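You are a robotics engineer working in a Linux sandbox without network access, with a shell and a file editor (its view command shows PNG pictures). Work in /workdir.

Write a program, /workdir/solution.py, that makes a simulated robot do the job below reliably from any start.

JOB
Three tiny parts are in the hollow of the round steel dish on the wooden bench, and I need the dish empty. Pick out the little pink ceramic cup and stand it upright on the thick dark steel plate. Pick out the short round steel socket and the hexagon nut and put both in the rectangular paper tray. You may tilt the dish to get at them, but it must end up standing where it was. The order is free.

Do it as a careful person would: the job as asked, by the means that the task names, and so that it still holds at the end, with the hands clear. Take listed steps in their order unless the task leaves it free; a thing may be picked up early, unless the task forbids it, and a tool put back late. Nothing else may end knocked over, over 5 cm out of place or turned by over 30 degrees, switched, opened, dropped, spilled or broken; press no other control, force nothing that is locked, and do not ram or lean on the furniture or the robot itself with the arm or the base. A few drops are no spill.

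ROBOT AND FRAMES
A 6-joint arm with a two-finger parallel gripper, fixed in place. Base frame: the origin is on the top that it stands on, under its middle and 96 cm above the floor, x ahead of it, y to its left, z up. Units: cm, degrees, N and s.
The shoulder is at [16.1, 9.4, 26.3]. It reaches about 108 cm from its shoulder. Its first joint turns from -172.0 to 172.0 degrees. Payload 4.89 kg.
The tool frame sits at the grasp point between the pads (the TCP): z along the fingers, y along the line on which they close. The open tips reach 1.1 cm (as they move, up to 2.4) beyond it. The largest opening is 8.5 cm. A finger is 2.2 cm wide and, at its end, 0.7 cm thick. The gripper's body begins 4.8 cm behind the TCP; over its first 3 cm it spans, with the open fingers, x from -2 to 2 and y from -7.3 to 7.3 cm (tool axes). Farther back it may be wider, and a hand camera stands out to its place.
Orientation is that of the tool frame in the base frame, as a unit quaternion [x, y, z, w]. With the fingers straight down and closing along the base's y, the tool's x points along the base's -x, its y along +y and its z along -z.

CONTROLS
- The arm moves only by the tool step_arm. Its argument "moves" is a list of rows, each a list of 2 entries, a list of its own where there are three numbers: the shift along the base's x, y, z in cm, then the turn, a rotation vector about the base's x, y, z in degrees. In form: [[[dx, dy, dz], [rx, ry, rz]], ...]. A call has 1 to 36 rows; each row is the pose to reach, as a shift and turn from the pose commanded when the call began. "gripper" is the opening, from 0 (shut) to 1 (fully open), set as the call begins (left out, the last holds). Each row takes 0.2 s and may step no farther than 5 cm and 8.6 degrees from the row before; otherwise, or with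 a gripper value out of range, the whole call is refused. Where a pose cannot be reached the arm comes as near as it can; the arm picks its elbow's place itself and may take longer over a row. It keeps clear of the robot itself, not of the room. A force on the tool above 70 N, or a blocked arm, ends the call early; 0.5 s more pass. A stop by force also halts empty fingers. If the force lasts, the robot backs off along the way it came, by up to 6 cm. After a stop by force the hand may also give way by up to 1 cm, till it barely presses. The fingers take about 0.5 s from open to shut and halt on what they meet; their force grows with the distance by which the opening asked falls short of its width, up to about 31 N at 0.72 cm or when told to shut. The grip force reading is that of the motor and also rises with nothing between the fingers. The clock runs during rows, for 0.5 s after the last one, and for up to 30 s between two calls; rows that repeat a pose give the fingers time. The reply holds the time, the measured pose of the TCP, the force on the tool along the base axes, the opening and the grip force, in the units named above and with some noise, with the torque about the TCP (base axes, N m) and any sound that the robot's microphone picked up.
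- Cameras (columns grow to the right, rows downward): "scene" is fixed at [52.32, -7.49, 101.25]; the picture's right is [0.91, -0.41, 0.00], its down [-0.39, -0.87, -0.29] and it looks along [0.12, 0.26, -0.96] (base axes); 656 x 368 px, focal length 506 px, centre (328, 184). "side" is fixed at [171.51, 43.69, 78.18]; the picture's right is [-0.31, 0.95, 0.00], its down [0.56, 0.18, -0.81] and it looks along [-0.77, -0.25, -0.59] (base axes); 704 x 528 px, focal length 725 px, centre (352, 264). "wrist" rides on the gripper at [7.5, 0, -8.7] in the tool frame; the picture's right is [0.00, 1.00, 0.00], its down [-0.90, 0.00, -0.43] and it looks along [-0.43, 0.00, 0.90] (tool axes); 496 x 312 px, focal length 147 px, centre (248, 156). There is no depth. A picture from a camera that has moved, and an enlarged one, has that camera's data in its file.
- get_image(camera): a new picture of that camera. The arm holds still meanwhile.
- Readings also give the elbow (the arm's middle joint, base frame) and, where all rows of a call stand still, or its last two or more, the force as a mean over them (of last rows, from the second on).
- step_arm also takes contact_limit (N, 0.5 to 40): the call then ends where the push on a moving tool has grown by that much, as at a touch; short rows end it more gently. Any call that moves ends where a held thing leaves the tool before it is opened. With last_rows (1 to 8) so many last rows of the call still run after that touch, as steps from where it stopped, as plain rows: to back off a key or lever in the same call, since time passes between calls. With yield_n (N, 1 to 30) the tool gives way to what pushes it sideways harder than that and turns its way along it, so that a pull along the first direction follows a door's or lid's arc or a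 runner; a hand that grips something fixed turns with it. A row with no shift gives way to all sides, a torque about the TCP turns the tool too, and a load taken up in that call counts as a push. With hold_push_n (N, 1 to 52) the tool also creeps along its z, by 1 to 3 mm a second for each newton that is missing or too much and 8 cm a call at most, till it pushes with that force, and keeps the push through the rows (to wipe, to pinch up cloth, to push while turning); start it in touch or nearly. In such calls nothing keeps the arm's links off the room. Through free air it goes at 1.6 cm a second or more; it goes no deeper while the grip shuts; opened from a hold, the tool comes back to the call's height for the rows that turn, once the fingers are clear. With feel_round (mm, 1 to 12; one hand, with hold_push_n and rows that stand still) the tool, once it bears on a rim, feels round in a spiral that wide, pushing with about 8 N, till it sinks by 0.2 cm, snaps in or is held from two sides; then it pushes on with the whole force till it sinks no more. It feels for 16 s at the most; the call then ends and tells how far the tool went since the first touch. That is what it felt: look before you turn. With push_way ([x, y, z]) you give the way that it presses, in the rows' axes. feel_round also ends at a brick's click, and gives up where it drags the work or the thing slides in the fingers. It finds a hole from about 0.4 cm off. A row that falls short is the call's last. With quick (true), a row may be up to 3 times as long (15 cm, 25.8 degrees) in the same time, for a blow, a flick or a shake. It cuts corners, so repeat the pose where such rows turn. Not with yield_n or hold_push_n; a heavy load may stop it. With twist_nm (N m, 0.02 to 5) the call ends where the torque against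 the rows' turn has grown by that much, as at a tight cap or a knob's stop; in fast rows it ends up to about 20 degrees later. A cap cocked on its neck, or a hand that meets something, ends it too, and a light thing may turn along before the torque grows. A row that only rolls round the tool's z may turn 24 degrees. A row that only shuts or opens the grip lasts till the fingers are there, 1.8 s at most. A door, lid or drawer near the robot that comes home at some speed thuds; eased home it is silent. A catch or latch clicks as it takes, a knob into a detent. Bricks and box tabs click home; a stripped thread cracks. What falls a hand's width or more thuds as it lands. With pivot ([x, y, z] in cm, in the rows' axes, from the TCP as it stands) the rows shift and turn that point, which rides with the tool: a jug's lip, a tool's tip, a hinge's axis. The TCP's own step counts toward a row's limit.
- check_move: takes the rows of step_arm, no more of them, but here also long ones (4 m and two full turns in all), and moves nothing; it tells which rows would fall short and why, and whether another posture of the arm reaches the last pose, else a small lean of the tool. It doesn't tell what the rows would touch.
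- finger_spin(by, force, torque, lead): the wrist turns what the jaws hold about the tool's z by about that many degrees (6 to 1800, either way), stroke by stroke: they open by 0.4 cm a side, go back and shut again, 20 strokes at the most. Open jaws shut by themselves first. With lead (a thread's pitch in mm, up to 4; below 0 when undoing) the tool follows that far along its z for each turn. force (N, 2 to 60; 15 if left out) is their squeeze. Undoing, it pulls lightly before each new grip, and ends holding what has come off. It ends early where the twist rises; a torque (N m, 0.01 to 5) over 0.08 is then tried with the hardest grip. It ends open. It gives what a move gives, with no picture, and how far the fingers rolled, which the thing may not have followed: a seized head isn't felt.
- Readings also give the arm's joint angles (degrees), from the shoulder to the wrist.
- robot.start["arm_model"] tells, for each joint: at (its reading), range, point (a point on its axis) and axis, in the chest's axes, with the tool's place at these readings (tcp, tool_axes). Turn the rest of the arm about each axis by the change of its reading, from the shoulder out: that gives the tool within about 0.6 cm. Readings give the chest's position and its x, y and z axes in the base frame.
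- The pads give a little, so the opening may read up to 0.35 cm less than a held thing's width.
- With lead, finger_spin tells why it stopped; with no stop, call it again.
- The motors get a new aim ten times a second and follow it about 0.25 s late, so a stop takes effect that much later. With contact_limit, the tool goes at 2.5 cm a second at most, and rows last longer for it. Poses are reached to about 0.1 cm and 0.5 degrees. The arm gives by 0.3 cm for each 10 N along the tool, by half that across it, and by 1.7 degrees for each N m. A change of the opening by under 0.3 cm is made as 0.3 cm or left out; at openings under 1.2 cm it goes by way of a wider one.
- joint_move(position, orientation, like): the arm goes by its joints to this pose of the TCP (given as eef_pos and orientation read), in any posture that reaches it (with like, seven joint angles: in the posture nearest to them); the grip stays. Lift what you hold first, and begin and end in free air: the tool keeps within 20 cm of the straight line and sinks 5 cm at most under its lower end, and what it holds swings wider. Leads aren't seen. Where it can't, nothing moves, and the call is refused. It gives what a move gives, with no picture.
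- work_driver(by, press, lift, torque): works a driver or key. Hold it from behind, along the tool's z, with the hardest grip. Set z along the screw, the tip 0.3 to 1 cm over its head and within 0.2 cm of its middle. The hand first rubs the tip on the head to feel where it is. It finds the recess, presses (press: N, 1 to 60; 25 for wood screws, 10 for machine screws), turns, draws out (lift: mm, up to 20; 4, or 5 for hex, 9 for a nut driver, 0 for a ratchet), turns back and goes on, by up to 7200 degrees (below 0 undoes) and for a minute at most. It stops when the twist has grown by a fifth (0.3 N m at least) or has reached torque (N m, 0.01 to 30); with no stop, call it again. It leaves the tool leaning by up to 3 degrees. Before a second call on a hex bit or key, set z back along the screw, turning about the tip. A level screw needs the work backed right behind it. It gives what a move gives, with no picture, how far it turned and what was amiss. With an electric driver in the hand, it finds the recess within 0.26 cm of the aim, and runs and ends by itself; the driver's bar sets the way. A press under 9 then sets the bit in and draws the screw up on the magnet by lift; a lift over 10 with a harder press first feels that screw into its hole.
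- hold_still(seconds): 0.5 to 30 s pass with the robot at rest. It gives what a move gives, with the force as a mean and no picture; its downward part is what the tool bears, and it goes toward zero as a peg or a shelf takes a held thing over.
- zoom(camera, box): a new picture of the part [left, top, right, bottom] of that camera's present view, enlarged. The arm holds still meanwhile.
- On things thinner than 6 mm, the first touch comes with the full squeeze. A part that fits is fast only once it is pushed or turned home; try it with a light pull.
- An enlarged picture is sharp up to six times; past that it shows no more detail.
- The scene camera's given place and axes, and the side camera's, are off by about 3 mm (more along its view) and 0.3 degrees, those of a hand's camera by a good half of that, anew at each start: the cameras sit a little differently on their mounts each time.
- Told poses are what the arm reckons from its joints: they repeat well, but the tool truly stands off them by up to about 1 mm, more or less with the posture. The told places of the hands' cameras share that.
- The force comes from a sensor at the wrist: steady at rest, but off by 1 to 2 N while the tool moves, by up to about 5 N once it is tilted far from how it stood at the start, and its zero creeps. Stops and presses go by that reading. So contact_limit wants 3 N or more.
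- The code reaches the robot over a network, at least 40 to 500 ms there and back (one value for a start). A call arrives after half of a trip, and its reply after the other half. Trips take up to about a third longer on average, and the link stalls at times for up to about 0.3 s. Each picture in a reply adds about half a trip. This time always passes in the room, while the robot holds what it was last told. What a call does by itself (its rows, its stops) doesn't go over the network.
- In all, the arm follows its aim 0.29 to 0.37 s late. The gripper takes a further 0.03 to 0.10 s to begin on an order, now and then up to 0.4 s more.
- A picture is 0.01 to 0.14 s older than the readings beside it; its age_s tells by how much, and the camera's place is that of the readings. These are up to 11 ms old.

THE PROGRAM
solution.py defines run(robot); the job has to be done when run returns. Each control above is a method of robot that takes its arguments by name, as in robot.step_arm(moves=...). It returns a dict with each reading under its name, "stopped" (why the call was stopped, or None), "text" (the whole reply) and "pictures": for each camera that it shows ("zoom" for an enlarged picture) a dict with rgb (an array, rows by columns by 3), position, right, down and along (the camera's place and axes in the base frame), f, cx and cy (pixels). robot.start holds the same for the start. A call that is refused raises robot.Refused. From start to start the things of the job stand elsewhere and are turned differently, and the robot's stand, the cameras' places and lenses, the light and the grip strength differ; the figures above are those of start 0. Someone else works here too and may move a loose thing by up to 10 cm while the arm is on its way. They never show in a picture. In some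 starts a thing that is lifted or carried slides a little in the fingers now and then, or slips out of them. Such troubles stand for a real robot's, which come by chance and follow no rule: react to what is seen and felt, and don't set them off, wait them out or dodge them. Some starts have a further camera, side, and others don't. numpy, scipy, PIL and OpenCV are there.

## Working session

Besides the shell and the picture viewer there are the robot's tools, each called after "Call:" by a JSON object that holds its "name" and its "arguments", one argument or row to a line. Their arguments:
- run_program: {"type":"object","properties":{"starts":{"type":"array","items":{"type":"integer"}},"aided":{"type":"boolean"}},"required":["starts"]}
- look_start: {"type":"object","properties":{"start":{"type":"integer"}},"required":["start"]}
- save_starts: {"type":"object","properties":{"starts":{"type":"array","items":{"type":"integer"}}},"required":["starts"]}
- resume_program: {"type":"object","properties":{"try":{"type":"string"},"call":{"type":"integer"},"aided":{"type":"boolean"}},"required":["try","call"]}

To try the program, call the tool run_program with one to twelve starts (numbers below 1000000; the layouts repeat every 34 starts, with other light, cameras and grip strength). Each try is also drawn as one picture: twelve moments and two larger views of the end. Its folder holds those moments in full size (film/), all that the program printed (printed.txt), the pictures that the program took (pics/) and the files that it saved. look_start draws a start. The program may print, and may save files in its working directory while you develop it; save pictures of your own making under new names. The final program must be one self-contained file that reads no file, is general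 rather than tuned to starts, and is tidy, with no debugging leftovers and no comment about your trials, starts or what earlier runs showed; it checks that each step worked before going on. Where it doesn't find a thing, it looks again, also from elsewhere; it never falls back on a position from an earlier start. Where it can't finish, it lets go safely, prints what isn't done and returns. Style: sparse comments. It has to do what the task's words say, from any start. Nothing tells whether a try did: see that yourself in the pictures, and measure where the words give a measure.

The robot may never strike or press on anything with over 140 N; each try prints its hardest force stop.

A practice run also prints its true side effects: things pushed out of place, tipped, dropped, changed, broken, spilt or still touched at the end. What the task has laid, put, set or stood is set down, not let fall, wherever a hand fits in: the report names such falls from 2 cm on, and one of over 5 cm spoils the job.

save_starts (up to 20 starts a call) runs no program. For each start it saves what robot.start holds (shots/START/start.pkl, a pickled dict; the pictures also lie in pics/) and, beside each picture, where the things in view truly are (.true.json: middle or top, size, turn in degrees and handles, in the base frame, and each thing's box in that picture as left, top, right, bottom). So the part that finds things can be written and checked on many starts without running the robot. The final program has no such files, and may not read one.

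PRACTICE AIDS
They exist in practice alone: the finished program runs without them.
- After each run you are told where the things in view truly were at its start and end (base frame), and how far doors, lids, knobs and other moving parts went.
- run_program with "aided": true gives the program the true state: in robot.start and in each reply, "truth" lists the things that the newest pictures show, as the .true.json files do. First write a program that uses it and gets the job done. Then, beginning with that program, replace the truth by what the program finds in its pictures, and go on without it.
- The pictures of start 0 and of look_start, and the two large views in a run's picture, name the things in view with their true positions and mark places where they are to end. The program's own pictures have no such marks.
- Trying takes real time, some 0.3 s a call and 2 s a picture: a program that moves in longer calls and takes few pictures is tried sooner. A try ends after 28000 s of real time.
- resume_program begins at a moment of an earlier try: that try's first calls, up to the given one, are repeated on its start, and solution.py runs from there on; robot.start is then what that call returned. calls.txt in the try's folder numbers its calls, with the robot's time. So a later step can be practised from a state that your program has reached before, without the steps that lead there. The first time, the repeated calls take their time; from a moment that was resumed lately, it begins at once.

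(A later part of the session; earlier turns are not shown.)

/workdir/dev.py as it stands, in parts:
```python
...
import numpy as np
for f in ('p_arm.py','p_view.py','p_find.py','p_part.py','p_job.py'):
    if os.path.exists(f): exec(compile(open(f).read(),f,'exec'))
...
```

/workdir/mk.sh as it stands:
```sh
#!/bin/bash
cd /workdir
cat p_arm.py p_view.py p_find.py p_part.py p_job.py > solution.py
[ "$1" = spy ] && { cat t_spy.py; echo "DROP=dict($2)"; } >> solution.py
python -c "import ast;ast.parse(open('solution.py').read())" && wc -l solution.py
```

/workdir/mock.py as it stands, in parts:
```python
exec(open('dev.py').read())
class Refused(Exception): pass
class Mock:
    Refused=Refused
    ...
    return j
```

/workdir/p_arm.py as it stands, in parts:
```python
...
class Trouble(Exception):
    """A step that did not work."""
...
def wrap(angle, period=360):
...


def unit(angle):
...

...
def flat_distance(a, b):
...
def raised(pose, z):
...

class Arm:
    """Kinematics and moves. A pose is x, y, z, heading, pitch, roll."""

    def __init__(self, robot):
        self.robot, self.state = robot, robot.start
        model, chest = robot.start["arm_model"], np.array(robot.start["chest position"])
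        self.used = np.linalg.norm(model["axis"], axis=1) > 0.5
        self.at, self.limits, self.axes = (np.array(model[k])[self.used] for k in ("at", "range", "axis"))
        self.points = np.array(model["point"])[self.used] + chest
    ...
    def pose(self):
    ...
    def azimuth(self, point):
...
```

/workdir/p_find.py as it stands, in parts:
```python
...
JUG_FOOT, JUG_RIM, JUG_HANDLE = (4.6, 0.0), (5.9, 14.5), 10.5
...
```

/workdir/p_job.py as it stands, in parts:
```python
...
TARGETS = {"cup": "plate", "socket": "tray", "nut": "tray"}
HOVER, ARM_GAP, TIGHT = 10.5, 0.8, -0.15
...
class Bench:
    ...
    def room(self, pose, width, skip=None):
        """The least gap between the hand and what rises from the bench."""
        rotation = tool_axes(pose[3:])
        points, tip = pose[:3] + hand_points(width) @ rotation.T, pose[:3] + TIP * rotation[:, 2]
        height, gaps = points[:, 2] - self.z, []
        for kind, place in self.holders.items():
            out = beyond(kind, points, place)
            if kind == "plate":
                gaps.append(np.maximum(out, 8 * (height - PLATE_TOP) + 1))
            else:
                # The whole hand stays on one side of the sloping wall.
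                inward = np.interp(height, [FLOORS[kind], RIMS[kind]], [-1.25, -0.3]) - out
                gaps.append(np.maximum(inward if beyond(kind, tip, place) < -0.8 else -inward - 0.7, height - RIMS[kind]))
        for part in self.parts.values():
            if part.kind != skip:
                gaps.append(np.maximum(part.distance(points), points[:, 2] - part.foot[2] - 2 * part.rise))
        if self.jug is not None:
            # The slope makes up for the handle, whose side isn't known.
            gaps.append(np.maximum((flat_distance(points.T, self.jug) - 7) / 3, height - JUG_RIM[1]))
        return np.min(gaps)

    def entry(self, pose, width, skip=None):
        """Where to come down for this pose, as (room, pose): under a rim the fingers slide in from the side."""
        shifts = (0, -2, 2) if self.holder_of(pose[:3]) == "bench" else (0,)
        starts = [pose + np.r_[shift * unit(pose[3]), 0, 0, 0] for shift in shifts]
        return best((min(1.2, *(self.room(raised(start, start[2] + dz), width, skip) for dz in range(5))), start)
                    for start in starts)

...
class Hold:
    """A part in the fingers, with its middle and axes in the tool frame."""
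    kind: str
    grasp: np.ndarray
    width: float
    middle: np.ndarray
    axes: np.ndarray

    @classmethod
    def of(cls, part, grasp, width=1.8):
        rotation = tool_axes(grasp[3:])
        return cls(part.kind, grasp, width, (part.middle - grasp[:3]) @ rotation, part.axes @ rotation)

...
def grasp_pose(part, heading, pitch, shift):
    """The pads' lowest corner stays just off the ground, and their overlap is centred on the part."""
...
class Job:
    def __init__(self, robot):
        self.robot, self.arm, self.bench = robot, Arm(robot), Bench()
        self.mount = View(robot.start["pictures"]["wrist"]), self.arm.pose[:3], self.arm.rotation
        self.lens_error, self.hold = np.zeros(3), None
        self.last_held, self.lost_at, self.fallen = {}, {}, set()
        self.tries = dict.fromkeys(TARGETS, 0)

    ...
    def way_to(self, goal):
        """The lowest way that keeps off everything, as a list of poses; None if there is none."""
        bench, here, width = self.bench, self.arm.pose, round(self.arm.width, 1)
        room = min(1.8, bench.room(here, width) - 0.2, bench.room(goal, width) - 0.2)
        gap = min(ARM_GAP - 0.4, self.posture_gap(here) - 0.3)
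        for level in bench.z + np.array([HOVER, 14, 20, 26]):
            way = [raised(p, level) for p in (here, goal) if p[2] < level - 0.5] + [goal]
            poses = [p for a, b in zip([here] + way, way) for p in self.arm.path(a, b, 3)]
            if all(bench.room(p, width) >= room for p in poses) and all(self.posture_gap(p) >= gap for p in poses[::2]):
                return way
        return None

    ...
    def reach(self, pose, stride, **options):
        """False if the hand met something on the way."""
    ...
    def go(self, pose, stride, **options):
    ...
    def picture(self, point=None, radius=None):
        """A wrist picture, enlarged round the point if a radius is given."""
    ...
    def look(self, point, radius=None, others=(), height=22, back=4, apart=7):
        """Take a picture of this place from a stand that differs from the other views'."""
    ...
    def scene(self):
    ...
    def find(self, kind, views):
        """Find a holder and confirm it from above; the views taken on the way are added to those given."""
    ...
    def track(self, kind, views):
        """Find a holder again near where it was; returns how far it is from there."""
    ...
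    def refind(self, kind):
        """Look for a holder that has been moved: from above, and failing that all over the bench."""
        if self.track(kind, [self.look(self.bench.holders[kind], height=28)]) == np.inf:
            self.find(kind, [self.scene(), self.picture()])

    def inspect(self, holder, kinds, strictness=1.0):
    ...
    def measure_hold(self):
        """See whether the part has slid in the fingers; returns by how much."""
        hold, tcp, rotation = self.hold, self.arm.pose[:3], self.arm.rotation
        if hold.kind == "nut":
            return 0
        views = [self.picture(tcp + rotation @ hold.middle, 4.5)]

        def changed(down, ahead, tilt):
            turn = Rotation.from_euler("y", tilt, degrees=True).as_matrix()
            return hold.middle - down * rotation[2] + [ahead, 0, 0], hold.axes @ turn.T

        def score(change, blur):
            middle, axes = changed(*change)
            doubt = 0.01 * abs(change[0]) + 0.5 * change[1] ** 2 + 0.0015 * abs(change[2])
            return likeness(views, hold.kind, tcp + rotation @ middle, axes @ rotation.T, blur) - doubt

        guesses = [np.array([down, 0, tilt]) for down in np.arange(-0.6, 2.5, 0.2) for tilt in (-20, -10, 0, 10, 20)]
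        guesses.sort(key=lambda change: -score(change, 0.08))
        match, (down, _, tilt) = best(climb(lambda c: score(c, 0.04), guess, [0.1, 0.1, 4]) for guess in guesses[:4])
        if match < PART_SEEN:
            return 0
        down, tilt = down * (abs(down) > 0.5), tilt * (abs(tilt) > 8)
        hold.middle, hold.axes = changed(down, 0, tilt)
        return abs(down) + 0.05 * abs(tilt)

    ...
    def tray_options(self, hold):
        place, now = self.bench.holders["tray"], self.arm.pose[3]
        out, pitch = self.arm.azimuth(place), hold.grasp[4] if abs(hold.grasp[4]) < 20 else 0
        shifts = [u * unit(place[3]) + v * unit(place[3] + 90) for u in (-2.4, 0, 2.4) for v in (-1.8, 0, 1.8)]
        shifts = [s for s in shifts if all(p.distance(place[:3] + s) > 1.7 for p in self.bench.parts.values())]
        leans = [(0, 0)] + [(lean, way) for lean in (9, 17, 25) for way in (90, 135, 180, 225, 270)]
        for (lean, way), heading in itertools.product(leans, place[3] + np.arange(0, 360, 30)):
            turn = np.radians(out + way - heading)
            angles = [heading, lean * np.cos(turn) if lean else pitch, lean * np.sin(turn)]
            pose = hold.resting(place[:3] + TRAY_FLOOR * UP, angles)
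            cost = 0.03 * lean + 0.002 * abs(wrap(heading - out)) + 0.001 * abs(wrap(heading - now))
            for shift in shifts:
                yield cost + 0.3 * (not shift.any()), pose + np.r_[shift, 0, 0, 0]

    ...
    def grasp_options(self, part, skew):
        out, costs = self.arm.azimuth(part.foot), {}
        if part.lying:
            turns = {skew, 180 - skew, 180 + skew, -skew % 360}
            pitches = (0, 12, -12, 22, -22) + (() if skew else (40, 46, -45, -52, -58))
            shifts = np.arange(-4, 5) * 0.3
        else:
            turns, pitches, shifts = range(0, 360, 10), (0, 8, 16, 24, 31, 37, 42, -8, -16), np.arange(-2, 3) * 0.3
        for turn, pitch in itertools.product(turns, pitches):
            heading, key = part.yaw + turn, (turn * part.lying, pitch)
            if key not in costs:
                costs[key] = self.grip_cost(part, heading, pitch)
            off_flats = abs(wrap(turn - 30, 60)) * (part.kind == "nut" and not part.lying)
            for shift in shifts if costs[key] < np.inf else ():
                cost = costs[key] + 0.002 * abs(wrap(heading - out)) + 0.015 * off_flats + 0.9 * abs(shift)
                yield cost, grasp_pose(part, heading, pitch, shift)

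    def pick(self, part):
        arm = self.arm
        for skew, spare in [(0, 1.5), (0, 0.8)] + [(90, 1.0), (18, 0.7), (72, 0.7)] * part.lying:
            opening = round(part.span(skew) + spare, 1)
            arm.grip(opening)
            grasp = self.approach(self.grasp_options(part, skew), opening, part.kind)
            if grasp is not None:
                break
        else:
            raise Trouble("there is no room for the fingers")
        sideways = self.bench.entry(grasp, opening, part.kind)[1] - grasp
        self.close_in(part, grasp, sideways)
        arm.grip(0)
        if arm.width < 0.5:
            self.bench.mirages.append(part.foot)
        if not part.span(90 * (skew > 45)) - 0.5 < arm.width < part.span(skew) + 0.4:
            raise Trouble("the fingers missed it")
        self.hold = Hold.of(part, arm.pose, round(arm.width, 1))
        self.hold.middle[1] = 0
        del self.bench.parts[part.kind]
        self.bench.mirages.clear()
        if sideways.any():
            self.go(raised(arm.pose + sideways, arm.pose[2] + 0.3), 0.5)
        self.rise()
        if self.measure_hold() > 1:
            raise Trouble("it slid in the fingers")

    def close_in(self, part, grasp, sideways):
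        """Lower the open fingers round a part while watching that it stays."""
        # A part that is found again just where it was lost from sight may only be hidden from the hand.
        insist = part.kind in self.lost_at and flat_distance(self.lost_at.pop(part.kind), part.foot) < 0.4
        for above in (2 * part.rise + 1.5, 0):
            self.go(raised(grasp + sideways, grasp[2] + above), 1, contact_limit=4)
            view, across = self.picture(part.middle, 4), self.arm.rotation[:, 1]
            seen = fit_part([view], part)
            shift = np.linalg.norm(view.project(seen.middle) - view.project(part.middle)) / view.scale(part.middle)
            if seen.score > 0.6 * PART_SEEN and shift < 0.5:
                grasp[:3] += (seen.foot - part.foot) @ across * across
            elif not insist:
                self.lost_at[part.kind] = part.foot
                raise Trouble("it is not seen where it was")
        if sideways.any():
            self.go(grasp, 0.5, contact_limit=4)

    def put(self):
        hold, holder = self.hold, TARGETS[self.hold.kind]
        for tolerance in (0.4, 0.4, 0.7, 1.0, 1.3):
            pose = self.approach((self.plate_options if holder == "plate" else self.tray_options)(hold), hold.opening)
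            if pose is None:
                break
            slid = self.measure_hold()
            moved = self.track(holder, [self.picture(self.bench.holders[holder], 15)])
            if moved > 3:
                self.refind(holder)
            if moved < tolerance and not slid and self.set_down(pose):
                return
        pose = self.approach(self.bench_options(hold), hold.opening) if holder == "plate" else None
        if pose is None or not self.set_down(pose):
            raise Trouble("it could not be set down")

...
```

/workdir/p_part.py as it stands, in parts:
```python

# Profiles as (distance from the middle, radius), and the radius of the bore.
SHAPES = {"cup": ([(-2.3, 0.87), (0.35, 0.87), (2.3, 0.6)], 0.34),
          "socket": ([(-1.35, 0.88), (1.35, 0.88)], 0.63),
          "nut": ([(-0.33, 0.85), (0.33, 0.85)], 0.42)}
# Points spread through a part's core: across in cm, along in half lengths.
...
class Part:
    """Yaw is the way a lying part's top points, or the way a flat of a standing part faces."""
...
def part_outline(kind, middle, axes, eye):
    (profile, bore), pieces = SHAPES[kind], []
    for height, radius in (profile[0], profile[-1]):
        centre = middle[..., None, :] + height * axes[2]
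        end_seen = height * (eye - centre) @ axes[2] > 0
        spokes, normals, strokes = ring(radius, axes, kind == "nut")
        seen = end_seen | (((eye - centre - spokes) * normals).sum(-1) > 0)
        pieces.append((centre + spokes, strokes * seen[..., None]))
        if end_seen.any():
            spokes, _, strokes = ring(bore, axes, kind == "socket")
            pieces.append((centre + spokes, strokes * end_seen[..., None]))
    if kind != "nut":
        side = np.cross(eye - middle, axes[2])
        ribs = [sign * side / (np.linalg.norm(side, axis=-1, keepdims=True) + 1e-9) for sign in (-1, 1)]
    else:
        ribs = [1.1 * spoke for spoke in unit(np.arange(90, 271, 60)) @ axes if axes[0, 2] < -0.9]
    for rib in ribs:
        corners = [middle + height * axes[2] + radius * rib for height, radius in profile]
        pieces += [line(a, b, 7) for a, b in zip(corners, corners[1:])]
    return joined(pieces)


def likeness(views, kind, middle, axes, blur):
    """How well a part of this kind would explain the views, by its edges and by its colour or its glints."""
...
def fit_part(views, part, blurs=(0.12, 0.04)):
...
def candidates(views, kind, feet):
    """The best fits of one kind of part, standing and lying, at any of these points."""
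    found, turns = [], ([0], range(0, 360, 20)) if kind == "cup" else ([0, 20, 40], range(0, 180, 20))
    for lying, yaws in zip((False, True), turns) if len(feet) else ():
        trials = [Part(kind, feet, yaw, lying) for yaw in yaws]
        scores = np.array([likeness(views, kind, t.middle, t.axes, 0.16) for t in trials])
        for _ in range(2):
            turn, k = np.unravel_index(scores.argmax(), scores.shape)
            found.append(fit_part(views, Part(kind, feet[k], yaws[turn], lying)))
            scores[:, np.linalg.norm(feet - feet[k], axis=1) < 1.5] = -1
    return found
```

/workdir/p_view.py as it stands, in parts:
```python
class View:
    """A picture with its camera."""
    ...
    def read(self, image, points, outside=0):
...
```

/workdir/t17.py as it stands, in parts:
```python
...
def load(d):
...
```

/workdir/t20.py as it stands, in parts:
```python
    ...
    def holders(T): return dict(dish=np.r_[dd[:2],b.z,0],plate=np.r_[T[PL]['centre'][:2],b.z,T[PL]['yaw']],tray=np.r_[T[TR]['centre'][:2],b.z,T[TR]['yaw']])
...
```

```bash
cd /workdir && python - <<'E'
def sub(f,a,b):
    s=open(f).read(); assert s.count(a)==1,(f,a,s.count(a)); open(f,'w').write(s.replace(a,b))
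sub('p_part.py','''# Profiles as (distance from the middle, radius), and the radius of the bore.
SHAPES = {"cup": ([(-2.3, 0.87), (0.35, 0.87), (2.3, 0.6)], 0.34),
          "socket": ([(-1.35, 0.88), (1.35, 0.88)], 0.63),
          "nut": ([(-0.33, 0.85), (0.33, 0.85)], 0.42)}''','''# Profiles as (distance from the middle, radius), and the radii of the bore at both ends.
SHAPES = {"cup": ([(-2.3, 0.87), (0.35, 0.87), (2.3, 0.6)], (0.6, 0.34)),
          "socket": ([(-1.35, 0.88), (1.35, 0.88)], (0.63, 0.63)),
          "nut": ([(-0.33, 0.85), (0.33, 0.85)], (0.42, 0.42))}''')
sub('p_part.py','''    (profile, bore), pieces = SHAPES[kind], []
    for height, radius in (profile[0], profile[-1]):''','''    (profile, bores), pieces = SHAPES[kind], []
    for (height, radius), bore in zip((profile[0], profile[-1]), bores):''')
E
cat > t38.py <<'E'
import sys
exec(open('dev.py').read())
G=pickle.load(open('tmp/lying.pkl','rb'))
def both(vs,foot):
    sc=[(likeness(vs,'cup',p.middle,p.axes,.16),y) for y in range(0,360,10) for p in [Part('cup',foot,y,True)]]
    y=max(sc)[1]
    return sorted((fit_part(vs,Part('cup',foot,y+d,True)) for d in (0,180)),key=lambda p:-p.score)
fits=[]
for g in G:
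    g['V']=[View(p) for p in g['views']]; foot=g['c']-[0,0,.9]; foot[2]=g['z']+min((0,.4,1.2,1.4),key=lambda h:abs(g['z']+h-foot[2]))
    if 'close_in' not in g['tag'] and len(g['V'])>1:
        a,b=both(g['V'],foot); 
        if a.score>.4: fits.append((g['V'],a))
print(len(fits))
def sc(q):
    SHAPES['cup']=([(-q[0],q[1]),(q[2],q[1]),(q[3],q[4]),(q[0],q[5])],(q[6],q[7]))
    return np.mean([likeness(vs,'cup',p.middle,p.axes,.03) for vs,p in fits])
q=np.array([2.3,.87,.4,1.6,.66,.6,.6,.34])
for it in range(3):
    r=optimize.minimize(lambda u:-sc(q+.05*u),np.zeros(8),method='Powell',options=dict(maxfev=250,xtol=.05)); q=q+.05*r.x; print(sc(q),q.round(2))
    fits=[(vs,fit_part(vs,p,(.04,))) for vs,p in fits]
E
OMP_NUM_THREADS=1 python t38.py
```

```text
45
0.5978149431695048 [ 2.32  0.85  0.48  1.35  0.67  0.56  0.63 -0.  ]
0.6150028681282885 [ 2.33  0.84  0.5   1.35  0.67  0.55  0.63 -0.  ]
0.6180460536942858 [2.34 0.84 0.5  1.34 0.67 0.55 0.63 0.  ]
```

```bash
cd /workdir && cat > t39.py <<'E'
import sys
exec(open('dev.py').read())
G=pickle.load(open('tmp/lying.pkl','rb'))
OLD=([(-2.3, 0.87), (0.35, 0.87), (2.3, 0.6)], (0.34, 0.34)); NEW=([(-2.3,.86),(.5,.86),(1.35,.68),(2.3,.57)],(.63,.34))
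def both(vs,foot,y=None):
    if y is None: y=max((likeness(vs,'cup',p.middle,p.axes,.16),y) for y in range(0,360,10) for p in [Part('cup',foot,y,True)])[1]
    return [fit_part(vs,Part('cup',foot,y+d,True)) for d in (0,180)]
last=None
for g in G:
    V=[View(p) for p in g['views']]; foot=g['c']-[0,0,.9]; foot[2]=g['z']+min((0,.4,1.2,1.4),key=lambda h:abs(g['z']+h-foot[2]))
    out=''
    if 'close_in' in g['tag']:
        if last is None or last[0]!=g['i']: continue
        for S in (OLD,NEW):
            SHAPES['cup']=S
            for v in V: a,b=both([v],foot,last[1]); out+=f' {a.score:.2f}/{b.score:.2f}'
            out+=' |'
    else:
        SHAPES['cup']=NEW; a,b=sorted(both(V,foot),key=lambda p:-p.score); last=(g['i'],a.yaw); out=f'new {a.score:.2f}/{b.score:.2f}'
        SHAPES['cup']=OLD; a,b=both(V,foot,a.yaw); out+=f' old {a.score:.2f}/{b.score:.2f}'
    print(g['i'][1],g['tag'][-12:],len(V),out)
E
OMP_NUM_THREADS=1 python t39.py
```

```text
34 k_twice/look 2 new 0.48/0.38 old 0.46/0.38
34 inspect/look 2 new 0.56/0.31 old 0.52/0.35
34 inspect/look 2 new 0.57/0.33 old 0.53/0.34
34 inspect/look 2 new 0.62/0.41 old 0.55/0.40
34 inspect/look 2 new 0.63/0.41 old 0.55/0.40
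34 k_twice/look 2 new 0.49/0.40 old 0.48/0.41
39 inspect/look 2 new 0.60/0.36 old 0.55/0.37
39 k_twice/look 2 new 0.53/0.32 old 0.51/0.34
39 k_twice/look 2 new 0.52/0.33 old 0.50/0.34
44 inspect/look 2 new 0.53/0.40 old 0.50/0.41
44 k_twice/look 2 new 0.56/0.37 old 0.54/0.37
44 k_twice/look 2 new 0.59/0.35 old 0.58/0.39
48 k_twice/look 2 new 0.27/0.23 old 0.26/0.23
48 inspect/look 2 new 0.56/0.32 old 0.53/0.36
48 k_twice/look 2 new 0.56/0.35 old 0.53/0.37
323 k_round/look 3 new 0.55/0.33 old 0.54/0.37
323 ick/close_in 2  0.40/0.21 0.31/0.17 | 0.43/0.21 0.35/0.14 |
324 inspect/look 2 new 0.50/0.36 old 0.49/0.34
324 k_round/look 3 new 0.62/0.39 old 0.57/0.41
324 ick/close_in 2  0.49/0.21 0.36/0.18 | 0.57/0.25 0.41/0.16 |
325 inspect/look 1 new 0.17/0.12 old 0.16/0.11
325 k_round/look 3 new 0.35/0.31 old 0.34/0.32
325 ick/close_in 2  0.23/0.17 0.15/0.12 | 0.24/0.16 0.20/0.11 |
325 k_round/look 3 new 0.57/0.47 old 0.55/0.48
325 ick/close_in 2  0.36/0.26 0.19/0.18 | 0.38/0.27 0.23/0.17 |
325 k_round/look 3 new 0.53/0.43 old 0.51/0.44
325 ick/close_in 2  0.54/0.34 0.53/0.43 | 0.56/0.35 0.55/0.43 |
328 k_round/look 3 new 0.57/0.35 old 0.54/0.37
328 ick/close_in 2  0.50/0.27 0.44/0.20 | 0.54/0.27 0.49/0.23 |
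328 k_round/look 3 new 0.59/0.32 old 0.56/0.33
328 ick/close_in 2  0.55/0.37 0.50/0.35 | 0.58/0.36 0.55/0.35 |
329 inspect/look 2 new 0.63/0.37 old 0.61/0.38
329 ick/close_in 2  0.10/0.11 0.10/0.10 | 0.12/0.11 0.12/0.10 |
329 inspect/look 2 new 0.64/0.37 old 0.62/0.39
329 ick/close_in 2  0.32/0.21 0.44/0.20 | 0.51/0.19 0.47/0.18 |
329 k_round/look 3 new 0.53/0.33 old 0.50/0.35
329 k_round/look 3 new 0.62/0.43 old 0.59/0.43
329 ick/close_in 2  0.53/0.34 0.46/0.32 | 0.59/0.34 0.52/0.36 |
331 inspect/look 2 new 0.46/0.36 old 0.41/0.37
331 k_round/look 3 new 0.25/0.18 old 0.25/0.19
331 ick/close_in 2  0.15/0.14 0.12/0.10 | 0.16/0.15 0.12/0.10 |
331 k_round/look 3 new 0.27/0.19 old 0.26/0.20
331 ick/close_in 1  0.15/0.14 | 0.16/0.13 |
331 inspect/look 2 new 0.56/0.44 old 0.52/0.44
331 inspect/look 2 new 0.56/0.45 old 0.53/0.46
331 k_round/look 3 new 0.53/0.40 old 0.48/0.39
331 ick/close_in 2  0.47/0.22 0.46/0.27 | 0.48/0.22 0.47/0.24 |
331 inspect/look 2 new 0.61/0.45 old 0.56/0.46
331 inspect/look 2 new 0.62/0.45 old 0.55/0.45
331 k_round/look 3 new 0.55/0.39 old 0.50/0.38
331 ick/close_in 2  0.39/0.18 0.18/0.13 | 0.45/0.17 0.14/0.08 |
331 k_round/look 3 new 0.54/0.41 old 0.51/0.40
331 ick/close_in 2  0.46/0.33 0.47/0.32 | 0.47/0.32 0.48/0.22 |
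335 inspect/look 2 new 0.58/0.42 old 0.57/0.45
335 ick/close_in 1  0.43/0.19 | 0.41/0.18 |
335 inspect/look 2 new 0.60/0.44 old 0.58/0.46
335 ick/close_in 1  0.43/0.19 | 0.47/0.17 |
335 inspect/look 2 new 0.61/0.44 old 0.58/0.45
335 ick/close_in 2  0.44/0.19 0.27/0.13 | 0.41/0.17 0.32/0.14 |
336 k_round/look 3 new 0.51/0.40 old 0.50/0.40
336 ick/close_in 2  0.48/0.21 0.27/0.17 | 0.52/0.22 0.33/0.15 |
336 k_round/look 3 new 0.60/0.38 old 0.58/0.39
336 ick/close_in 2  0.48/0.26 0.41/0.22 | 0.54/0.25 0.47/0.23 |
336 k_round/look 3 new 0.53/0.31 old 0.50/0.33
336 ick/close_in 2  0.48/0.26 0.39/0.24 | 0.54/0.25 0.47/0.24 |
336 k_round/look 3 new 0.62/0.37 old 0.59/0.36
336 ick/close_in 2  0.49/0.26 0.42/0.25 | 0.55/0.25 0.48/0.23 |
336 k_round/look 3 new 0.53/0.32 old 0.51/0.35
336 ick/close_in 2  0.48/0.27 0.41/0.25 | 0.54/0.25 0.48/0.23 |
336 k_round/look 3 new 0.52/0.32 old 0.50/0.33
336 ick/close_in 2  0.51/0.39 0.46/0.37 | 0.56/0.38 0.53/0.36 |
338 inspect/look 2 new 0.13/0.09 old 0.14/0.08
338 k_round/look 3 new 0.57/0.39 old 0.54/0.40
338 ick/close_in 2  0.42/0.36 0.36/0.31 | 0.46/0.35 0.38/0.30 |
338 k_round/look 3 new 0.58/0.42 old 0.53/0.42
338 ick/close_in 1  0.45/0.28 | 0.51/0.26 |
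338 k_round/look 3 new 0.55/0.36 old 0.52/0.41
338 ick/close_in 2  0.53/0.32 0.51/0.27 | 0.56/0.29 0.55/0.27 |
```

```bash
cd /workdir && python - <<'E'
def sub(f,a,b):
    s=open(f).read(); assert s.count(a)==1,(f,a,s.count(a)); open(f,'w').write(s.replace(a,b))
sub('p_part.py','([(-2.3, 0.87), (0.35, 0.87), (2.3, 0.6)], (0.6, 0.34))','([(-2.3, 0.87), (0.5, 0.87), (1.35, 0.69), (2.3, 0.58)], (0.63, 0.34))')
sub('p_part.py','''            found.append(fit_part(views, Part(kind, feet[k], yaws[turn], lying)))
''','''            flips = (0, 180) if lying and kind == "cup" else (0,)
            found += [fit_part(views, Part(kind, feet[k], yaws[turn] + flip, lying)) for flip in flips]
''')
J='p_job.py'
sub(J,'''            # The slope makes up for the handle, whose side isn't known.
            gaps.append(np.maximum((flat_distance(points.T, self.jug) - 7) / 3, height - JUG_RIM[1]))
''','''            # The side of the handle isn't known, so all of its reach counts as a tight place.
            out = np.interp(flat_distance(points.T, self.jug), [0, 7, JUG_HANDLE, 99], [-7, 0, 0.3, 89])
            gaps.append(np.maximum(out, height - JUG_RIM[1]))
''')
sub(J,'''        """The lowest way that keeps off everything, as a list of poses; None if there is none."""''','''        """The lowest way that stays in reach and off everything, as a list of poses; None if there is none."""''')
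sub(J,'''        for level in bench.z + np.array([HOVER, 14, 20, 26]):
            way = [raised(p, level) for p in (here, goal) if p[2] < level - 0.5] + [goal]
''','''        for inward, level in itertools.product((0, 12), (HOVER, 14, 20, 26)):
            up, over = (raised(p, max(p[2], bench.z + level)) for p in (here, goal))
            stops = [up, *(shifted(p, -inward * unit(self.arm.azimuth(p))) for p in (up, over)), over, goal]
            way = [a for a, b in itertools.pairwise(stops) if abs(a - b).max() > 0.5 < abs(a - here).max()] + [goal]
''')
sub('p_arm.py','''class Arm:''','''def shifted(pose, shift):
    return pose + np.r_[shift, 0, 0, 0]


class Arm:''')
sub(J,'starts = [pose + np.r_[shift * unit(pose[3]), 0, 0, 0] for shift in shifts]','starts = [shifted(pose, shift * unit(pose[3])) for shift in shifts]')
sub(J,'pose + np.r_[shift, 0, 0, 0]','shifted(pose, shift)')
sub(J,'''        """Look for a holder that has been moved: from above, and failing that all over the bench."""
        if self.track(kind, [self.look(self.bench.holders[kind], height=28)]) == np.inf:
            self.find(kind, [self.scene(), self.picture()])
''','''        """Like track, but from above, and failing that all over the bench."""
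        moved = self.track(kind, [self.look(self.bench.holders[kind], height=28)])
        if moved == np.inf:
            self.find(kind, [self.scene(), self.picture()])
        return moved
''')
sub(J,'''        hold, holder = self.hold, TARGETS[self.hold.kind]
''','''        hold, holder, confirmed = self.hold, TARGETS[self.hold.kind], False
''')
sub(J,'''            moved = self.track(holder, [self.picture(self.bench.holders[holder], 15)])
            if moved > 3:
                self.refind(holder)
''','''            moved = 0 if confirmed else self.track(holder, [self.picture(self.bench.holders[holder], 15)])
            confirmed = moved > 3 and self.refind(holder) < 1
''')
sub(J,'''    kind: str
    grasp: np.ndarray''','''    kind: str
    lay: bool
    grasp: np.ndarray''')
sub(J,'return cls(part.kind, grasp, width,','return cls(part.kind, part.lying, grasp, width,')
sub(J,'''        """See whether the part has slid in the fingers; returns by how much."""''','''        """See how the part sits in the fingers; returns by how much that has changed."""''')
sub(J,'''            doubt = 0.01 * abs(change[0]) + 0.5 * change[1] ** 2 + 0.0015 * abs(change[2])
''','''            doubt = 0.01 * abs(change[0]) + 0.5 * change[1] ** 2 + 0.0015 * min(abs(change[2]), 40)
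''')
sub(J,'''        guesses = [np.array([down, 0, tilt]) for down in np.arange(-0.6, 2.5, 0.2) for tilt in (-20, -10, 0, 10, 20)]
''','''        tilts = np.arange(-20, 21, 10)
        if hold.lay and hold.kind == "cup":
            tilts = np.r_[-35, tilts, 35, tilts + 180]
        guesses = [np.array([down, 0, tilt]) for down in np.arange(-0.6, 2.5, 0.2) for tilt in tilts]
''')
sub(J,'''        if self.measure_hold() > 1:
            raise Trouble("it slid in the fingers")
''','''        middle = self.hold.middle
        if self.measure_hold() and np.linalg.norm(self.hold.middle - middle) > 1:
            raise Trouble("it slid in the fingers")
''')
sub(J,'''            self.go(raised(grasp + sideways, grasp[2] + above), 1, contact_limit=4)
''','''            if not self.reach(raised(grasp + sideways, grasp[2] + above), 1, contact_limit=4):
                self.snags.append(grasp)
                if self.arm.pose[2] > grasp[2] + part.rise:
                    raise Trouble("the hand met something")
                grasp[2] = self.arm.pose[2] + 0.15
                self.go(grasp + sideways, 1)
''')
sub(J,'''            for shift in shifts if costs[key] < np.inf else ():
                cost = costs[key] + 0.002 * abs(wrap(heading - out)) + 0.015 * off_flats + 0.9 * abs(shift)
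                yield cost, grasp_pose(part, heading, pitch, shift)
''','''            snags = sum(flat_distance(snag, part.foot) < 3 and abs(wrap(snag[3:5] - [heading, pitch])).max() < 15
                        for snag in self.snags)
            cost = costs[key] + 0.002 * abs(wrap(heading - out)) + 0.015 * off_flats + 4 * snags
            for shift in shifts if cost < np.inf else ():
                yield cost + 0.9 * abs(shift), grasp_pose(part, heading, pitch, shift)
''')
sub(J,'self.last_held, self.lost_at, self.fallen = {}, {}, set()','self.last_held, self.lost_at, self.snags, self.fallen = {}, {}, [], set()')
E
./mk.sh spy "cup=1"; python t35.py | head -8; python --version
```

```text
1276 solution.py
15.197204395143952 5.645386092785469
2.4 15.197204395143952
5 16.88488047539283
8 19.0242844614115
12 22.11906259678481
18 26.356740941664746
way [100.   6.  14.   6.  10.   0.] True
go [ 83.    5.7   2.5  93.  -44.    0. ]
Python 3.13.15
```

Call:
{"name": "run_program", "arguments": {
  "starts": [331,335,340,345,346,347,348,349,350,351,352,353],
  "aided": true
}}

```text
start 331: the program ran to its end; ended at 316 s after 174 calls; force stops 0; side effects: none; picture: runs/023_start331/film.png
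truly, at the start (base frame, cm): ceramic nozzle middle [79.1, 17.0, -4.2], turned 0.0 degrees; thick steel plate middle [99.3, 9.7, -7.4], turned 72.0 degrees; socket middle [85.1, 15.0, -5.2], turned 0.0 degrees; paper tray middle [58.9, 22.2, -5.5], turned 36.0 degrees; nut middle [80.1, 12.0, -6.2], turned 0.0 degrees
truly, at the end (base frame, cm): ceramic nozzle middle [96.9, 10.6, -4.4], turned 42.0 degrees; thick steel plate middle [99.3, 9.7, -7.4], turned 72.0 degrees; socket middle [57.8, 23.7, -6.2], turned -63.0 degrees; paper tray middle [58.9, 22.2, -5.5], turned 36.0 degrees; nut middle [59.9, 20.7, -7.2], turned 66.0 degrees; steel parts dish middle [82.1, 15.0, -5.9], turned 0.0 degrees; right fitting bench drawer middle [82.8, 9.6, -21.9], slid to 0.0 (shut 0.0, open 38.5)
truly, parts that move: right fitting bench drawer slides from 0 (shut) to 385 (open) mm: 0 at the start, 0 to 0 on the way, 0 at the end
DROP ceramic nozzle 7 11
SLIDE ceramic nozzle put/approach [0.03 0.02 0.45] [4.11 2.67 7.98] at [92.3, 12.5, -5.6] tilt 0 w 0.0
The cup: it slipped from the fingers.
Done.

start 335: the program ran to its end; ended at 453 s after 310 calls; force stops 0; side effects: none; picture: runs/023_start335/film.png
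truly, at the start (base frame, cm): ceramic nozzle middle [41.6, -10.4, 3.8], turned -45.0 degrees; thick steel plate middle [52.8, -27.1, 0.6], turned 61.0 degrees; socket middle [44.4, -16.1, 2.8], turned -45.0 degrees; paper tray middle [28.9, 10.3, 2.5], turned 73.0 degrees; nut middle [38.8, -14.7, 1.8], turned -45.0 degrees; measuring jug middle [64.0, -41.9, 7.3], turned 135.0 degrees; bench grinder plug middle [45.1, -78.0, 22.0], turned 135.0 degrees; steel parts dish middle [42.3, -14.0, 2.1], turned -45.0 degrees
truly, at the end (base frame, cm): ceramic nozzle middle [55.0, -28.5, 3.6], turned 172.0 degrees; thick steel plate middle [52.8, -27.1, 0.6], turned 61.0 degrees; socket middle [30.3, 9.5, 1.8], turned -31.0 degrees; paper tray middle [28.9, 10.3, 2.5], turned 73.0 degrees; nut middle [27.0, 10.9, 0.8], turned -76.0 degrees; steel parts dish middle [42.3, -14.0, 2.1], turned -45.0 degrees
truly, parts that move: bench grinder wheels turns from 0 (shut) to 180 (open) degrees: 0 at the start, 0 to 0 on the way, 0 at the end
DROP ceramic nozzle 7 13
SLIDE ceramic nozzle put/approach [ 0.06 -0.01  0.59] [7.58 4.84 9.68] at [50.4, -17.0, 0.9] tilt 90 w 0.0
The cup: it slipped from the fingers.
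MOVED ceramic nozzle [50.4, -17.0, 0.9] -> [50.7, -16.7, 0.9] tilt 90 in pick/grip tcp [51.31, -18.86, 4.17]
The cup: the fingers missed it.
MOVED ceramic nozzle [43.8, -39.5, 0.9] -> [48.6, -47.2, 0.9] tilt 90 in pick/close_in tcp [43.6, -39.18, 5.93]
The cup: it is not seen where it was.
Done.

start 340: the program ran to its end; ended at 364 s after 233 calls; force stops 0; side effects: none; picture: runs/023_start340/film.png
truly, at the start (base frame, cm): ceramic nozzle middle [80.0, 22.0, -4.2], turned 0.0 degrees; thick steel plate middle [99.6, 21.0, -7.4], turned -114.0 degrees; socket middle [86.0, 20.0, -5.2], turned 0.0 degrees; paper tray middle [54.4, 13.0, -5.5], turned -35.0 degrees; nut middle [81.0, 17.0, -6.2], turned 0.0 degrees
truly, at the end (base frame, cm): ceramic nozzle middle [102.2, 20.2, -4.4], turned -110.0 degrees; thick steel plate middle [99.6, 21.0, -7.4], turned -114.0 degrees; socket middle [53.1, 11.2, -6.2], turned 42.0 degrees; paper tray middle [54.2, 12.8, -5.5], turned -34.0 degrees; nut middle [55.2, 14.2, -7.2], turned -5.0 degrees; steel parts dish middle [83.0, 20.0, -5.9], turned 0.0 degrees
DROP ceramic nozzle 7 10
SLIDE ceramic nozzle put/approach [0.15 0.01 0.77] [6.72 2.87 8.86] at [91.4, 23.5, -7.1] tilt 90 w 0.0
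The cup: it slipped from the fingers.
Done.

start 345: the program ran to its end; ended at 289 s after 174 calls; force stops 0; side effects: none; picture: runs/023_start345/film.png
truly, at the start (base frame, cm): ceramic nozzle middle [77.0, 15.7, -4.2], turned 0.0 degrees; thick steel plate middle [100.6, 28.8, -7.4], turned -50.0 degrees; socket middle [83.0, 13.7, -5.2], turned 0.0 degrees; paper tray middle [68.9, -9.7, -5.5], turned 50.0 degrees; nut middle [78.0, 10.7, -6.2], turned 0.0 degrees
truly, at the end (base frame, cm): ceramic nozzle middle [102.6, 30.3, -4.4], turned -173.0 degrees; thick steel plate middle [100.6, 28.8, -7.4], turned -50.0 degrees; socket middle [68.6, -9.7, -6.2], turned -19.0 degrees; paper tray middle [69.0, -9.4, -5.5], turned 50.0 degrees; nut middle [70.5, -7.5, -7.2], turned -40.0 degrees; steel parts dish middle [80.0, 13.7, -5.9], turned 0.0 degrees
DROP ceramic nozzle 11 14
SLIDE ceramic nozzle put/approach [0.02 0.01 0.69] [ 9.21 -2.64  7.42] at [92.8, 22.7, -7.1] tilt 90 w 0.0
The cup: it slipped from the fingers.
Done.

start 346: the program ran to its end; ended at 275 s after 156 calls; force stops 0; side effects: none; picture: runs/023_start346/film.png
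truly, at the start (base frame, cm): ceramic nozzle middle [91.0, 12.0, -4.2], turned 0.0 degrees; thick steel plate middle [109.4, 7.7, -7.4], turned -92.0 degrees; socket middle [97.0, 10.0, -5.2], turned 0.0 degrees; paper tray middle [55.0, 0.9, -5.5], turned -98.0 degrees; nut middle [92.0, 7.0, -6.2], turned 0.0 degrees
truly, at the end (base frame, cm): ceramic nozzle middle [106.7, 4.9, -4.4], turned -84.0 degrees; thick steel plate middle [109.4, 7.7, -7.4], turned -92.0 degrees; socket middle [56.6, 0.6, -6.2], turned -11.0 degrees; paper tray middle [55.0, 0.9, -5.5], turned -97.0 degrees; nut middle [53.0, 1.2, -7.2], turned -68.0 degrees; steel parts dish middle [94.0, 10.0, -5.9], turned 0.0 degrees
DROP ceramic nozzle 3 10
SLIDE ceramic nozzle put/approach [0.1  0.05 0.85] [10.95  2.82  3.17] at [94.3, 12.9, -5.7] tilt 90 w 0.0
The cup: it slipped from the fingers.
Done.

start 347: the program ran to its end; ended at 252 s after 152 calls; force stops 0; side effects: none; picture: runs/023_start347/film.png
truly, at the start (base frame, cm): ceramic nozzle middle [77.0, 4.6, -4.2], turned 0.0 degrees; thick steel plate middle [89.5, 21.7, -7.4], turned 170.0 degrees; socket middle [83.0, 2.6, -5.2], turned 0.0 degrees; paper tray middle [57.4, -1.5, -5.5], turned -37.0 degrees; nut middle [78.0, -0.4, -6.2], turned 0.0 degrees; steel parts dish middle [80.0, 2.6, -5.9], turned 0.0 degrees
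truly, at the end (base frame, cm): ceramic nozzle middle [89.9, 24.1, -4.4], turned 86.0 degrees; thick steel plate middle [89.5, 21.7, -7.4], turned 170.0 degrees; socket middle [58.2, -0.1, -6.2], turned 94.0 degrees; paper tray middle [57.4, -1.5, -5.5], turned -37.0 degrees; nut middle [56.2, -3.1, -7.2], turned -6.0 degrees; steel parts dish middle [80.0, 2.6, -5.9], turned 0.0 degrees
DROP ceramic nozzle 1 14
SLIDE ceramic nozzle put/approach [-0.1  -0.01  0.49] [ 1.76 -4.44  6.82] at [78.0, 5.6, -4.2] tilt 0 w 0.0
The cup: it slipped from the fingers.
MOVED socket [83.0, 2.6, -5.2] -> [76.8, 2.7, -5.2] tilt 0 in pick/close_in tcp [77.95, 5.7, -3.64]
Done.

start 348: the program ran to its end; ended at 347 s after 208 calls; force stops 0; side effects: none; picture: runs/023_start348/film.png
truly, at the start (base frame, cm): ceramic nozzle middle [72.0, 17.0, -4.2], turned 0.0 degrees; thick steel plate middle [100.5, 27.0, -7.4], turned 141.0 degrees; socket middle [78.0, 15.0, -5.2], turned 0.0 degrees; paper tray middle [51.0, 7.3, -5.5], turned -98.0 degrees; nut middle [73.0, 12.0, -6.2], turned 0.0 degrees; steel parts dish middle [75.0, 15.0, -5.9], turned 0.0 degrees
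truly, at the end (base frame, cm): ceramic nozzle middle [102.2, 28.9, -4.4], turned -36.0 degrees; thick steel plate middle [100.5, 27.0, -7.4], turned 141.0 degrees; socket middle [52.6, 6.9, -6.2], turned -17.0 degrees; paper tray middle [51.0, 7.3, -5.5], turned -98.0 degrees; nut middle [49.1, 7.4, -7.2], turned -68.0 degrees; steel parts dish middle [75.0, 15.0, -5.9], turned 0.0 degrees
DROP ceramic nozzle 6 15
SLIDE ceramic nozzle put/approach [ 0.03 -0.04  0.68] [ 5.42 -0.19  9.02] at [84.5, 23.2, -7.1] tilt 90 w 0.0
The cup: it slipped from the fingers.
Done.

start 349: the program ran to its end; ended at 524 s after 329 calls; force stops 0; side effects: none; picture: runs/023_start349/film.png
truly, at the start (base frame, cm): ceramic nozzle middle [82.3, 12.0, -4.2], turned 0.0 degrees; thick steel plate middle [109.5, 18.1, -7.4], turned -177.0 degrees; socket middle [88.3, 10.0, -5.2], turned 0.0 degrees; paper tray middle [47.9, -5.2, -5.5], turned 126.0 degrees; nut middle [83.3, 7.0, -6.2], turned 0.0 degrees
truly, at the end (base frame, cm): ceramic nozzle middle [109.5, 20.6, -4.4], turned 153.0 degrees; thick steel plate middle [109.5, 17.9, -7.4], turned -176.0 degrees; socket middle [49.2, -4.0, -6.2], turned 26.0 degrees; paper tray middle [47.9, -5.2, -5.5], turned 126.0 degrees; nut middle [46.3, -6.2, -7.2], turned -24.0 degrees; steel parts dish middle [85.3, 10.0, -5.9], turned 0.0 degrees
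DROP ceramic nozzle 6 13
SLIDE ceramic nozzle put/approach [-0.02 -0.02  0.73] [7.31 1.64 7.25] at [96.3, 16.3, -7.1] tilt 90 w 0.0
The cup: it slipped from the fingers.
MOVED ceramic nozzle [96.3, 16.3, -7.1] -> [98.6, 22.4, -7.1] tilt 90 in pick/close_in tcp [95.99, 16.15, -2.09]
The cup: it is not seen where it was.
The cup: it is not seen where it was.
The cup: a move was cut short.
The cup: it slid in the fingers.
Done.

start 350: the program ran to its end; ended at 494 s after 355 calls; force stops 0; side effects: nozzle tipped; picture: runs/023_start350/film.png
truly, at the start (base frame, cm): ceramic nozzle middle [41.4, -10.3, 3.8], turned -45.0 degrees; thick steel plate middle [56.8, -25.2, 0.6], turned -124.0 degrees; socket middle [44.3, -16.0, 2.8], turned -45.0 degrees; paper tray middle [37.3, 7.7, 2.5], turned -100.0 degrees; nut middle [38.6, -14.6, 1.8], turned -45.0 degrees; steel parts dish middle [42.1, -13.8, 2.1], turned -45.0 degrees; measuring jug middle [63.8, -41.7, 7.3], turned 135.0 degrees; right fitting bench drawer middle [33.5, -12.8, -13.9], slid to 0.0 (shut 0.0, open 38.5)
truly, at the end (base frame, cm): ceramic nozzle middle [44.1, -39.9, 0.9], turned 44.0 degrees; thick steel plate middle [56.8, -25.2, 0.6], turned -124.0 degrees; socket middle [38.9, 7.2, 1.8], turned -23.0 degrees; paper tray middle [37.3, 7.7, 2.5], turned -100.0 degrees; nut middle [35.4, 8.1, 0.8], turned -70.0 degrees; measuring jug middle [63.8, -41.7, 7.3], turned 135.0 degrees; steel parts dish middle [42.1, -13.8, 2.1], turned -45.0 degrees; right fitting bench drawer middle [33.5, -12.8, -13.9], slid to 0.0 (shut 0.0, open 38.5); bench grinder plug middle [45.1, -78.0, 22.0], turned 135.0 degrees; bench grinder cord middle [55.6, -79.4, 4.0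]
truly, parts that move: right fitting bench drawer slides from 0 (shut) to 385 (open) mm: 0 at the start, 0 to 0 on the way, 0 at the end; left fitting bench drawer slides from 0 (shut) to 385 (open) mm: 0 at the start, 0 to 0 on the way, 0 at the end; bench grinder wheels turns from 0 (shut) to 180 (open) degrees: 0 at the start, 0 to 0 on the way, 0 at the end
DROP ceramic nozzle 8 14
SLIDE ceramic nozzle put/approach [-0.07 -0.03  0.54] [4.82 1.38 8.71] at [53.8, -20.4, 1.8] tilt 64 w 0.0
The cup: it slipped from the fingers.
The cup: it is not seen where it was.
Not in place: cup.

start 351: the program ran to its end; ended at 766 s after 482 calls; force stops 0; side effects: nozzle was dropped, not set down; picture: runs/023_start351/film.png
truly, at the start (base frame, cm): ceramic nozzle middle [85.7, 22.0, -4.2], turned 0.0 degrees; thick steel plate middle [102.6, 22.9, -7.4], turned 94.0 degrees; socket middle [91.7, 20.0, -5.2], turned 0.0 degrees; paper tray middle [57.3, 5.5, -5.5], turned 166.0 degrees; nut middle [86.7, 17.0, -6.2], turned 0.0 degrees; steel parts dish middle [88.7, 20.0, -5.9], turned 0.0 degrees
truly, at the end (base frame, cm): ceramic nozzle middle [96.8, 22.6, -5.6], turned 20.0 degrees; thick steel plate middle [102.6, 22.9, -7.4], turned 94.0 degrees; socket middle [57.6, 7.3, -6.2], turned 67.0 degrees; paper tray middle [57.3, 5.5, -5.5], turned 166.0 degrees; nut middle [56.8, 3.7, -7.2], turned 17.0 degrees; steel parts dish middle [88.7, 20.0, -5.9], turned 0.0 degrees; measuring jug middle [123.7, 15.6, -0.7], turned -180.0 degrees
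DROP ceramic nozzle 6 9
SLIDE ceramic nozzle put/approach [0.04 0.03 0.87] [5.03 0.68 7.17] at [96.8, 22.6, -5.6] tilt 0 w 0.0
The cup: it slipped from the fingers.
The cup: it was not found.
The cup: it was not found.
Not in place: cup.

start 352: the program ran to its end; ended at 247 s after 152 calls; force stops 0; side effects: none; picture: runs/023_start352/film.png
truly, at the start (base frame, cm): ceramic nozzle middle [42.9, -11.8, 3.8], turned -45.0 degrees; thick steel plate middle [60.2, -20.1, 0.6], turned -144.0 degrees; socket middle [45.8, -17.4, 2.8], turned -45.0 degrees; paper tray middle [29.3, -25.0, 2.5], turned 20.0 degrees; nut middle [40.1, -16.0, 1.8], turned -45.0 degrees
truly, at the end (base frame, cm): ceramic nozzle middle [61.8, -22.1, 3.6], turned -66.0 degrees; thick steel plate middle [60.2, -20.1, 0.6], turned -144.0 degrees; socket middle [28.4, -23.3, 1.8], turned -87.0 degrees; paper tray middle [29.3, -25.0, 2.5], turned 20.0 degrees; nut middle [29.8, -26.8, 0.8], turned -129.0 degrees; steel parts dish middle [43.6, -15.3, 2.1], turned -45.0 degrees; right fitting bench drawer middle [33.5, -12.8, -13.9], slid to 0.0 (shut 0.0, open 38.5); measuring jug middle [65.3, -43.2, 7.3], turned 135.0 degrees
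truly, parts that move: right fitting bench drawer slides from 0 (shut) to 385 (open) mm: 0 at the start, 0 to 0 on the way, 0 at the end
DROP ceramic nozzle 9 12
SLIDE ceramic nozzle put/approach [-0.03  0.08  0.44] [ 4.27 -2.91  8.38] at [56.5, -23.3, 2.1] tilt 90 w 0.0
The cup: it slipped from the fingers.
Done.

start 353: the program ran to its end; ended at 441 s after 303 calls; force stops 0; side effects: socket was dropped, not set down; socket was let fall 7 cm into its place; picture: runs/023_start353/film.png
truly, at the start (base frame, cm): ceramic nozzle middle [78.6, 22.0, -4.2], turned 0.0 degrees; thick steel plate middle [96.0, 27.6, -7.4], turned 99.0 degrees; socket middle [84.6, 20.0, -5.2], turned 0.0 degrees; paper tray middle [55.2, 12.1, -5.5], turned 121.0 degrees; nut middle [79.6, 17.0, -6.2], turned 0.0 degrees
truly, at the end (base frame, cm): ceramic nozzle middle [93.6, 27.2, -4.4], turned 31.0 degrees; thick steel plate middle [96.0, 27.6, -7.4], turned 99.0 degrees; socket middle [58.0, 10.5, -6.8], turned -102.0 degrees; paper tray middle [54.4, 12.3, -5.5], turned 121.0 degrees; nut middle [55.8, 13.2, -7.2], turned -28.0 degrees; steel parts dish middle [81.6, 20.0, -5.9], turned 0.0 degrees
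DROP ceramic nozzle 6 10
SLIDE ceramic nozzle put/approach [-0.1  -0.04  0.69] [ 4.52 -0.3   8.4 ] at [89.1, 25.8, -5.6] tilt 0 w 0.0
The cup: it slipped from the fingers.
SLIDE socket put/approach [-0.01 -0.09  1.59] [-0.99  1.35  9.98] at [61.9, 15.0, -7.2] tilt 90 w 0.0
The socket: it slipped from the fingers.
MOVED paper tray [55.2, 12.1, -5.5] -> [54.8, 12.2, -5.5] tilt 0 in pick/close_in tcp [64.05, 13.91, -4.92]
The socket: a move was cut short.
MOVED paper tray [54.8, 12.2, -5.5] -> [54.4, 12.3, -5.5] tilt 0 in pick/close_in tcp [62.7, 14.79, -4.95]
SLIDE socket pick/rise [ 0.31 -0.06  2.77] [-6.84 -3.3   8.39] at [67.8, 9.1, -7.1] tilt 90 w 0.0
The socket: it slipped from the fingers.
The socket: it is not seen where it was.
SLIDE socket put/approach [-0.11 -0.04  2.25] [-2.53 -0.46  9.23] at [58.0, 10.5, -6.8] tilt 90 w 0.0
The socket: it slipped from the fingers.
Done.
```

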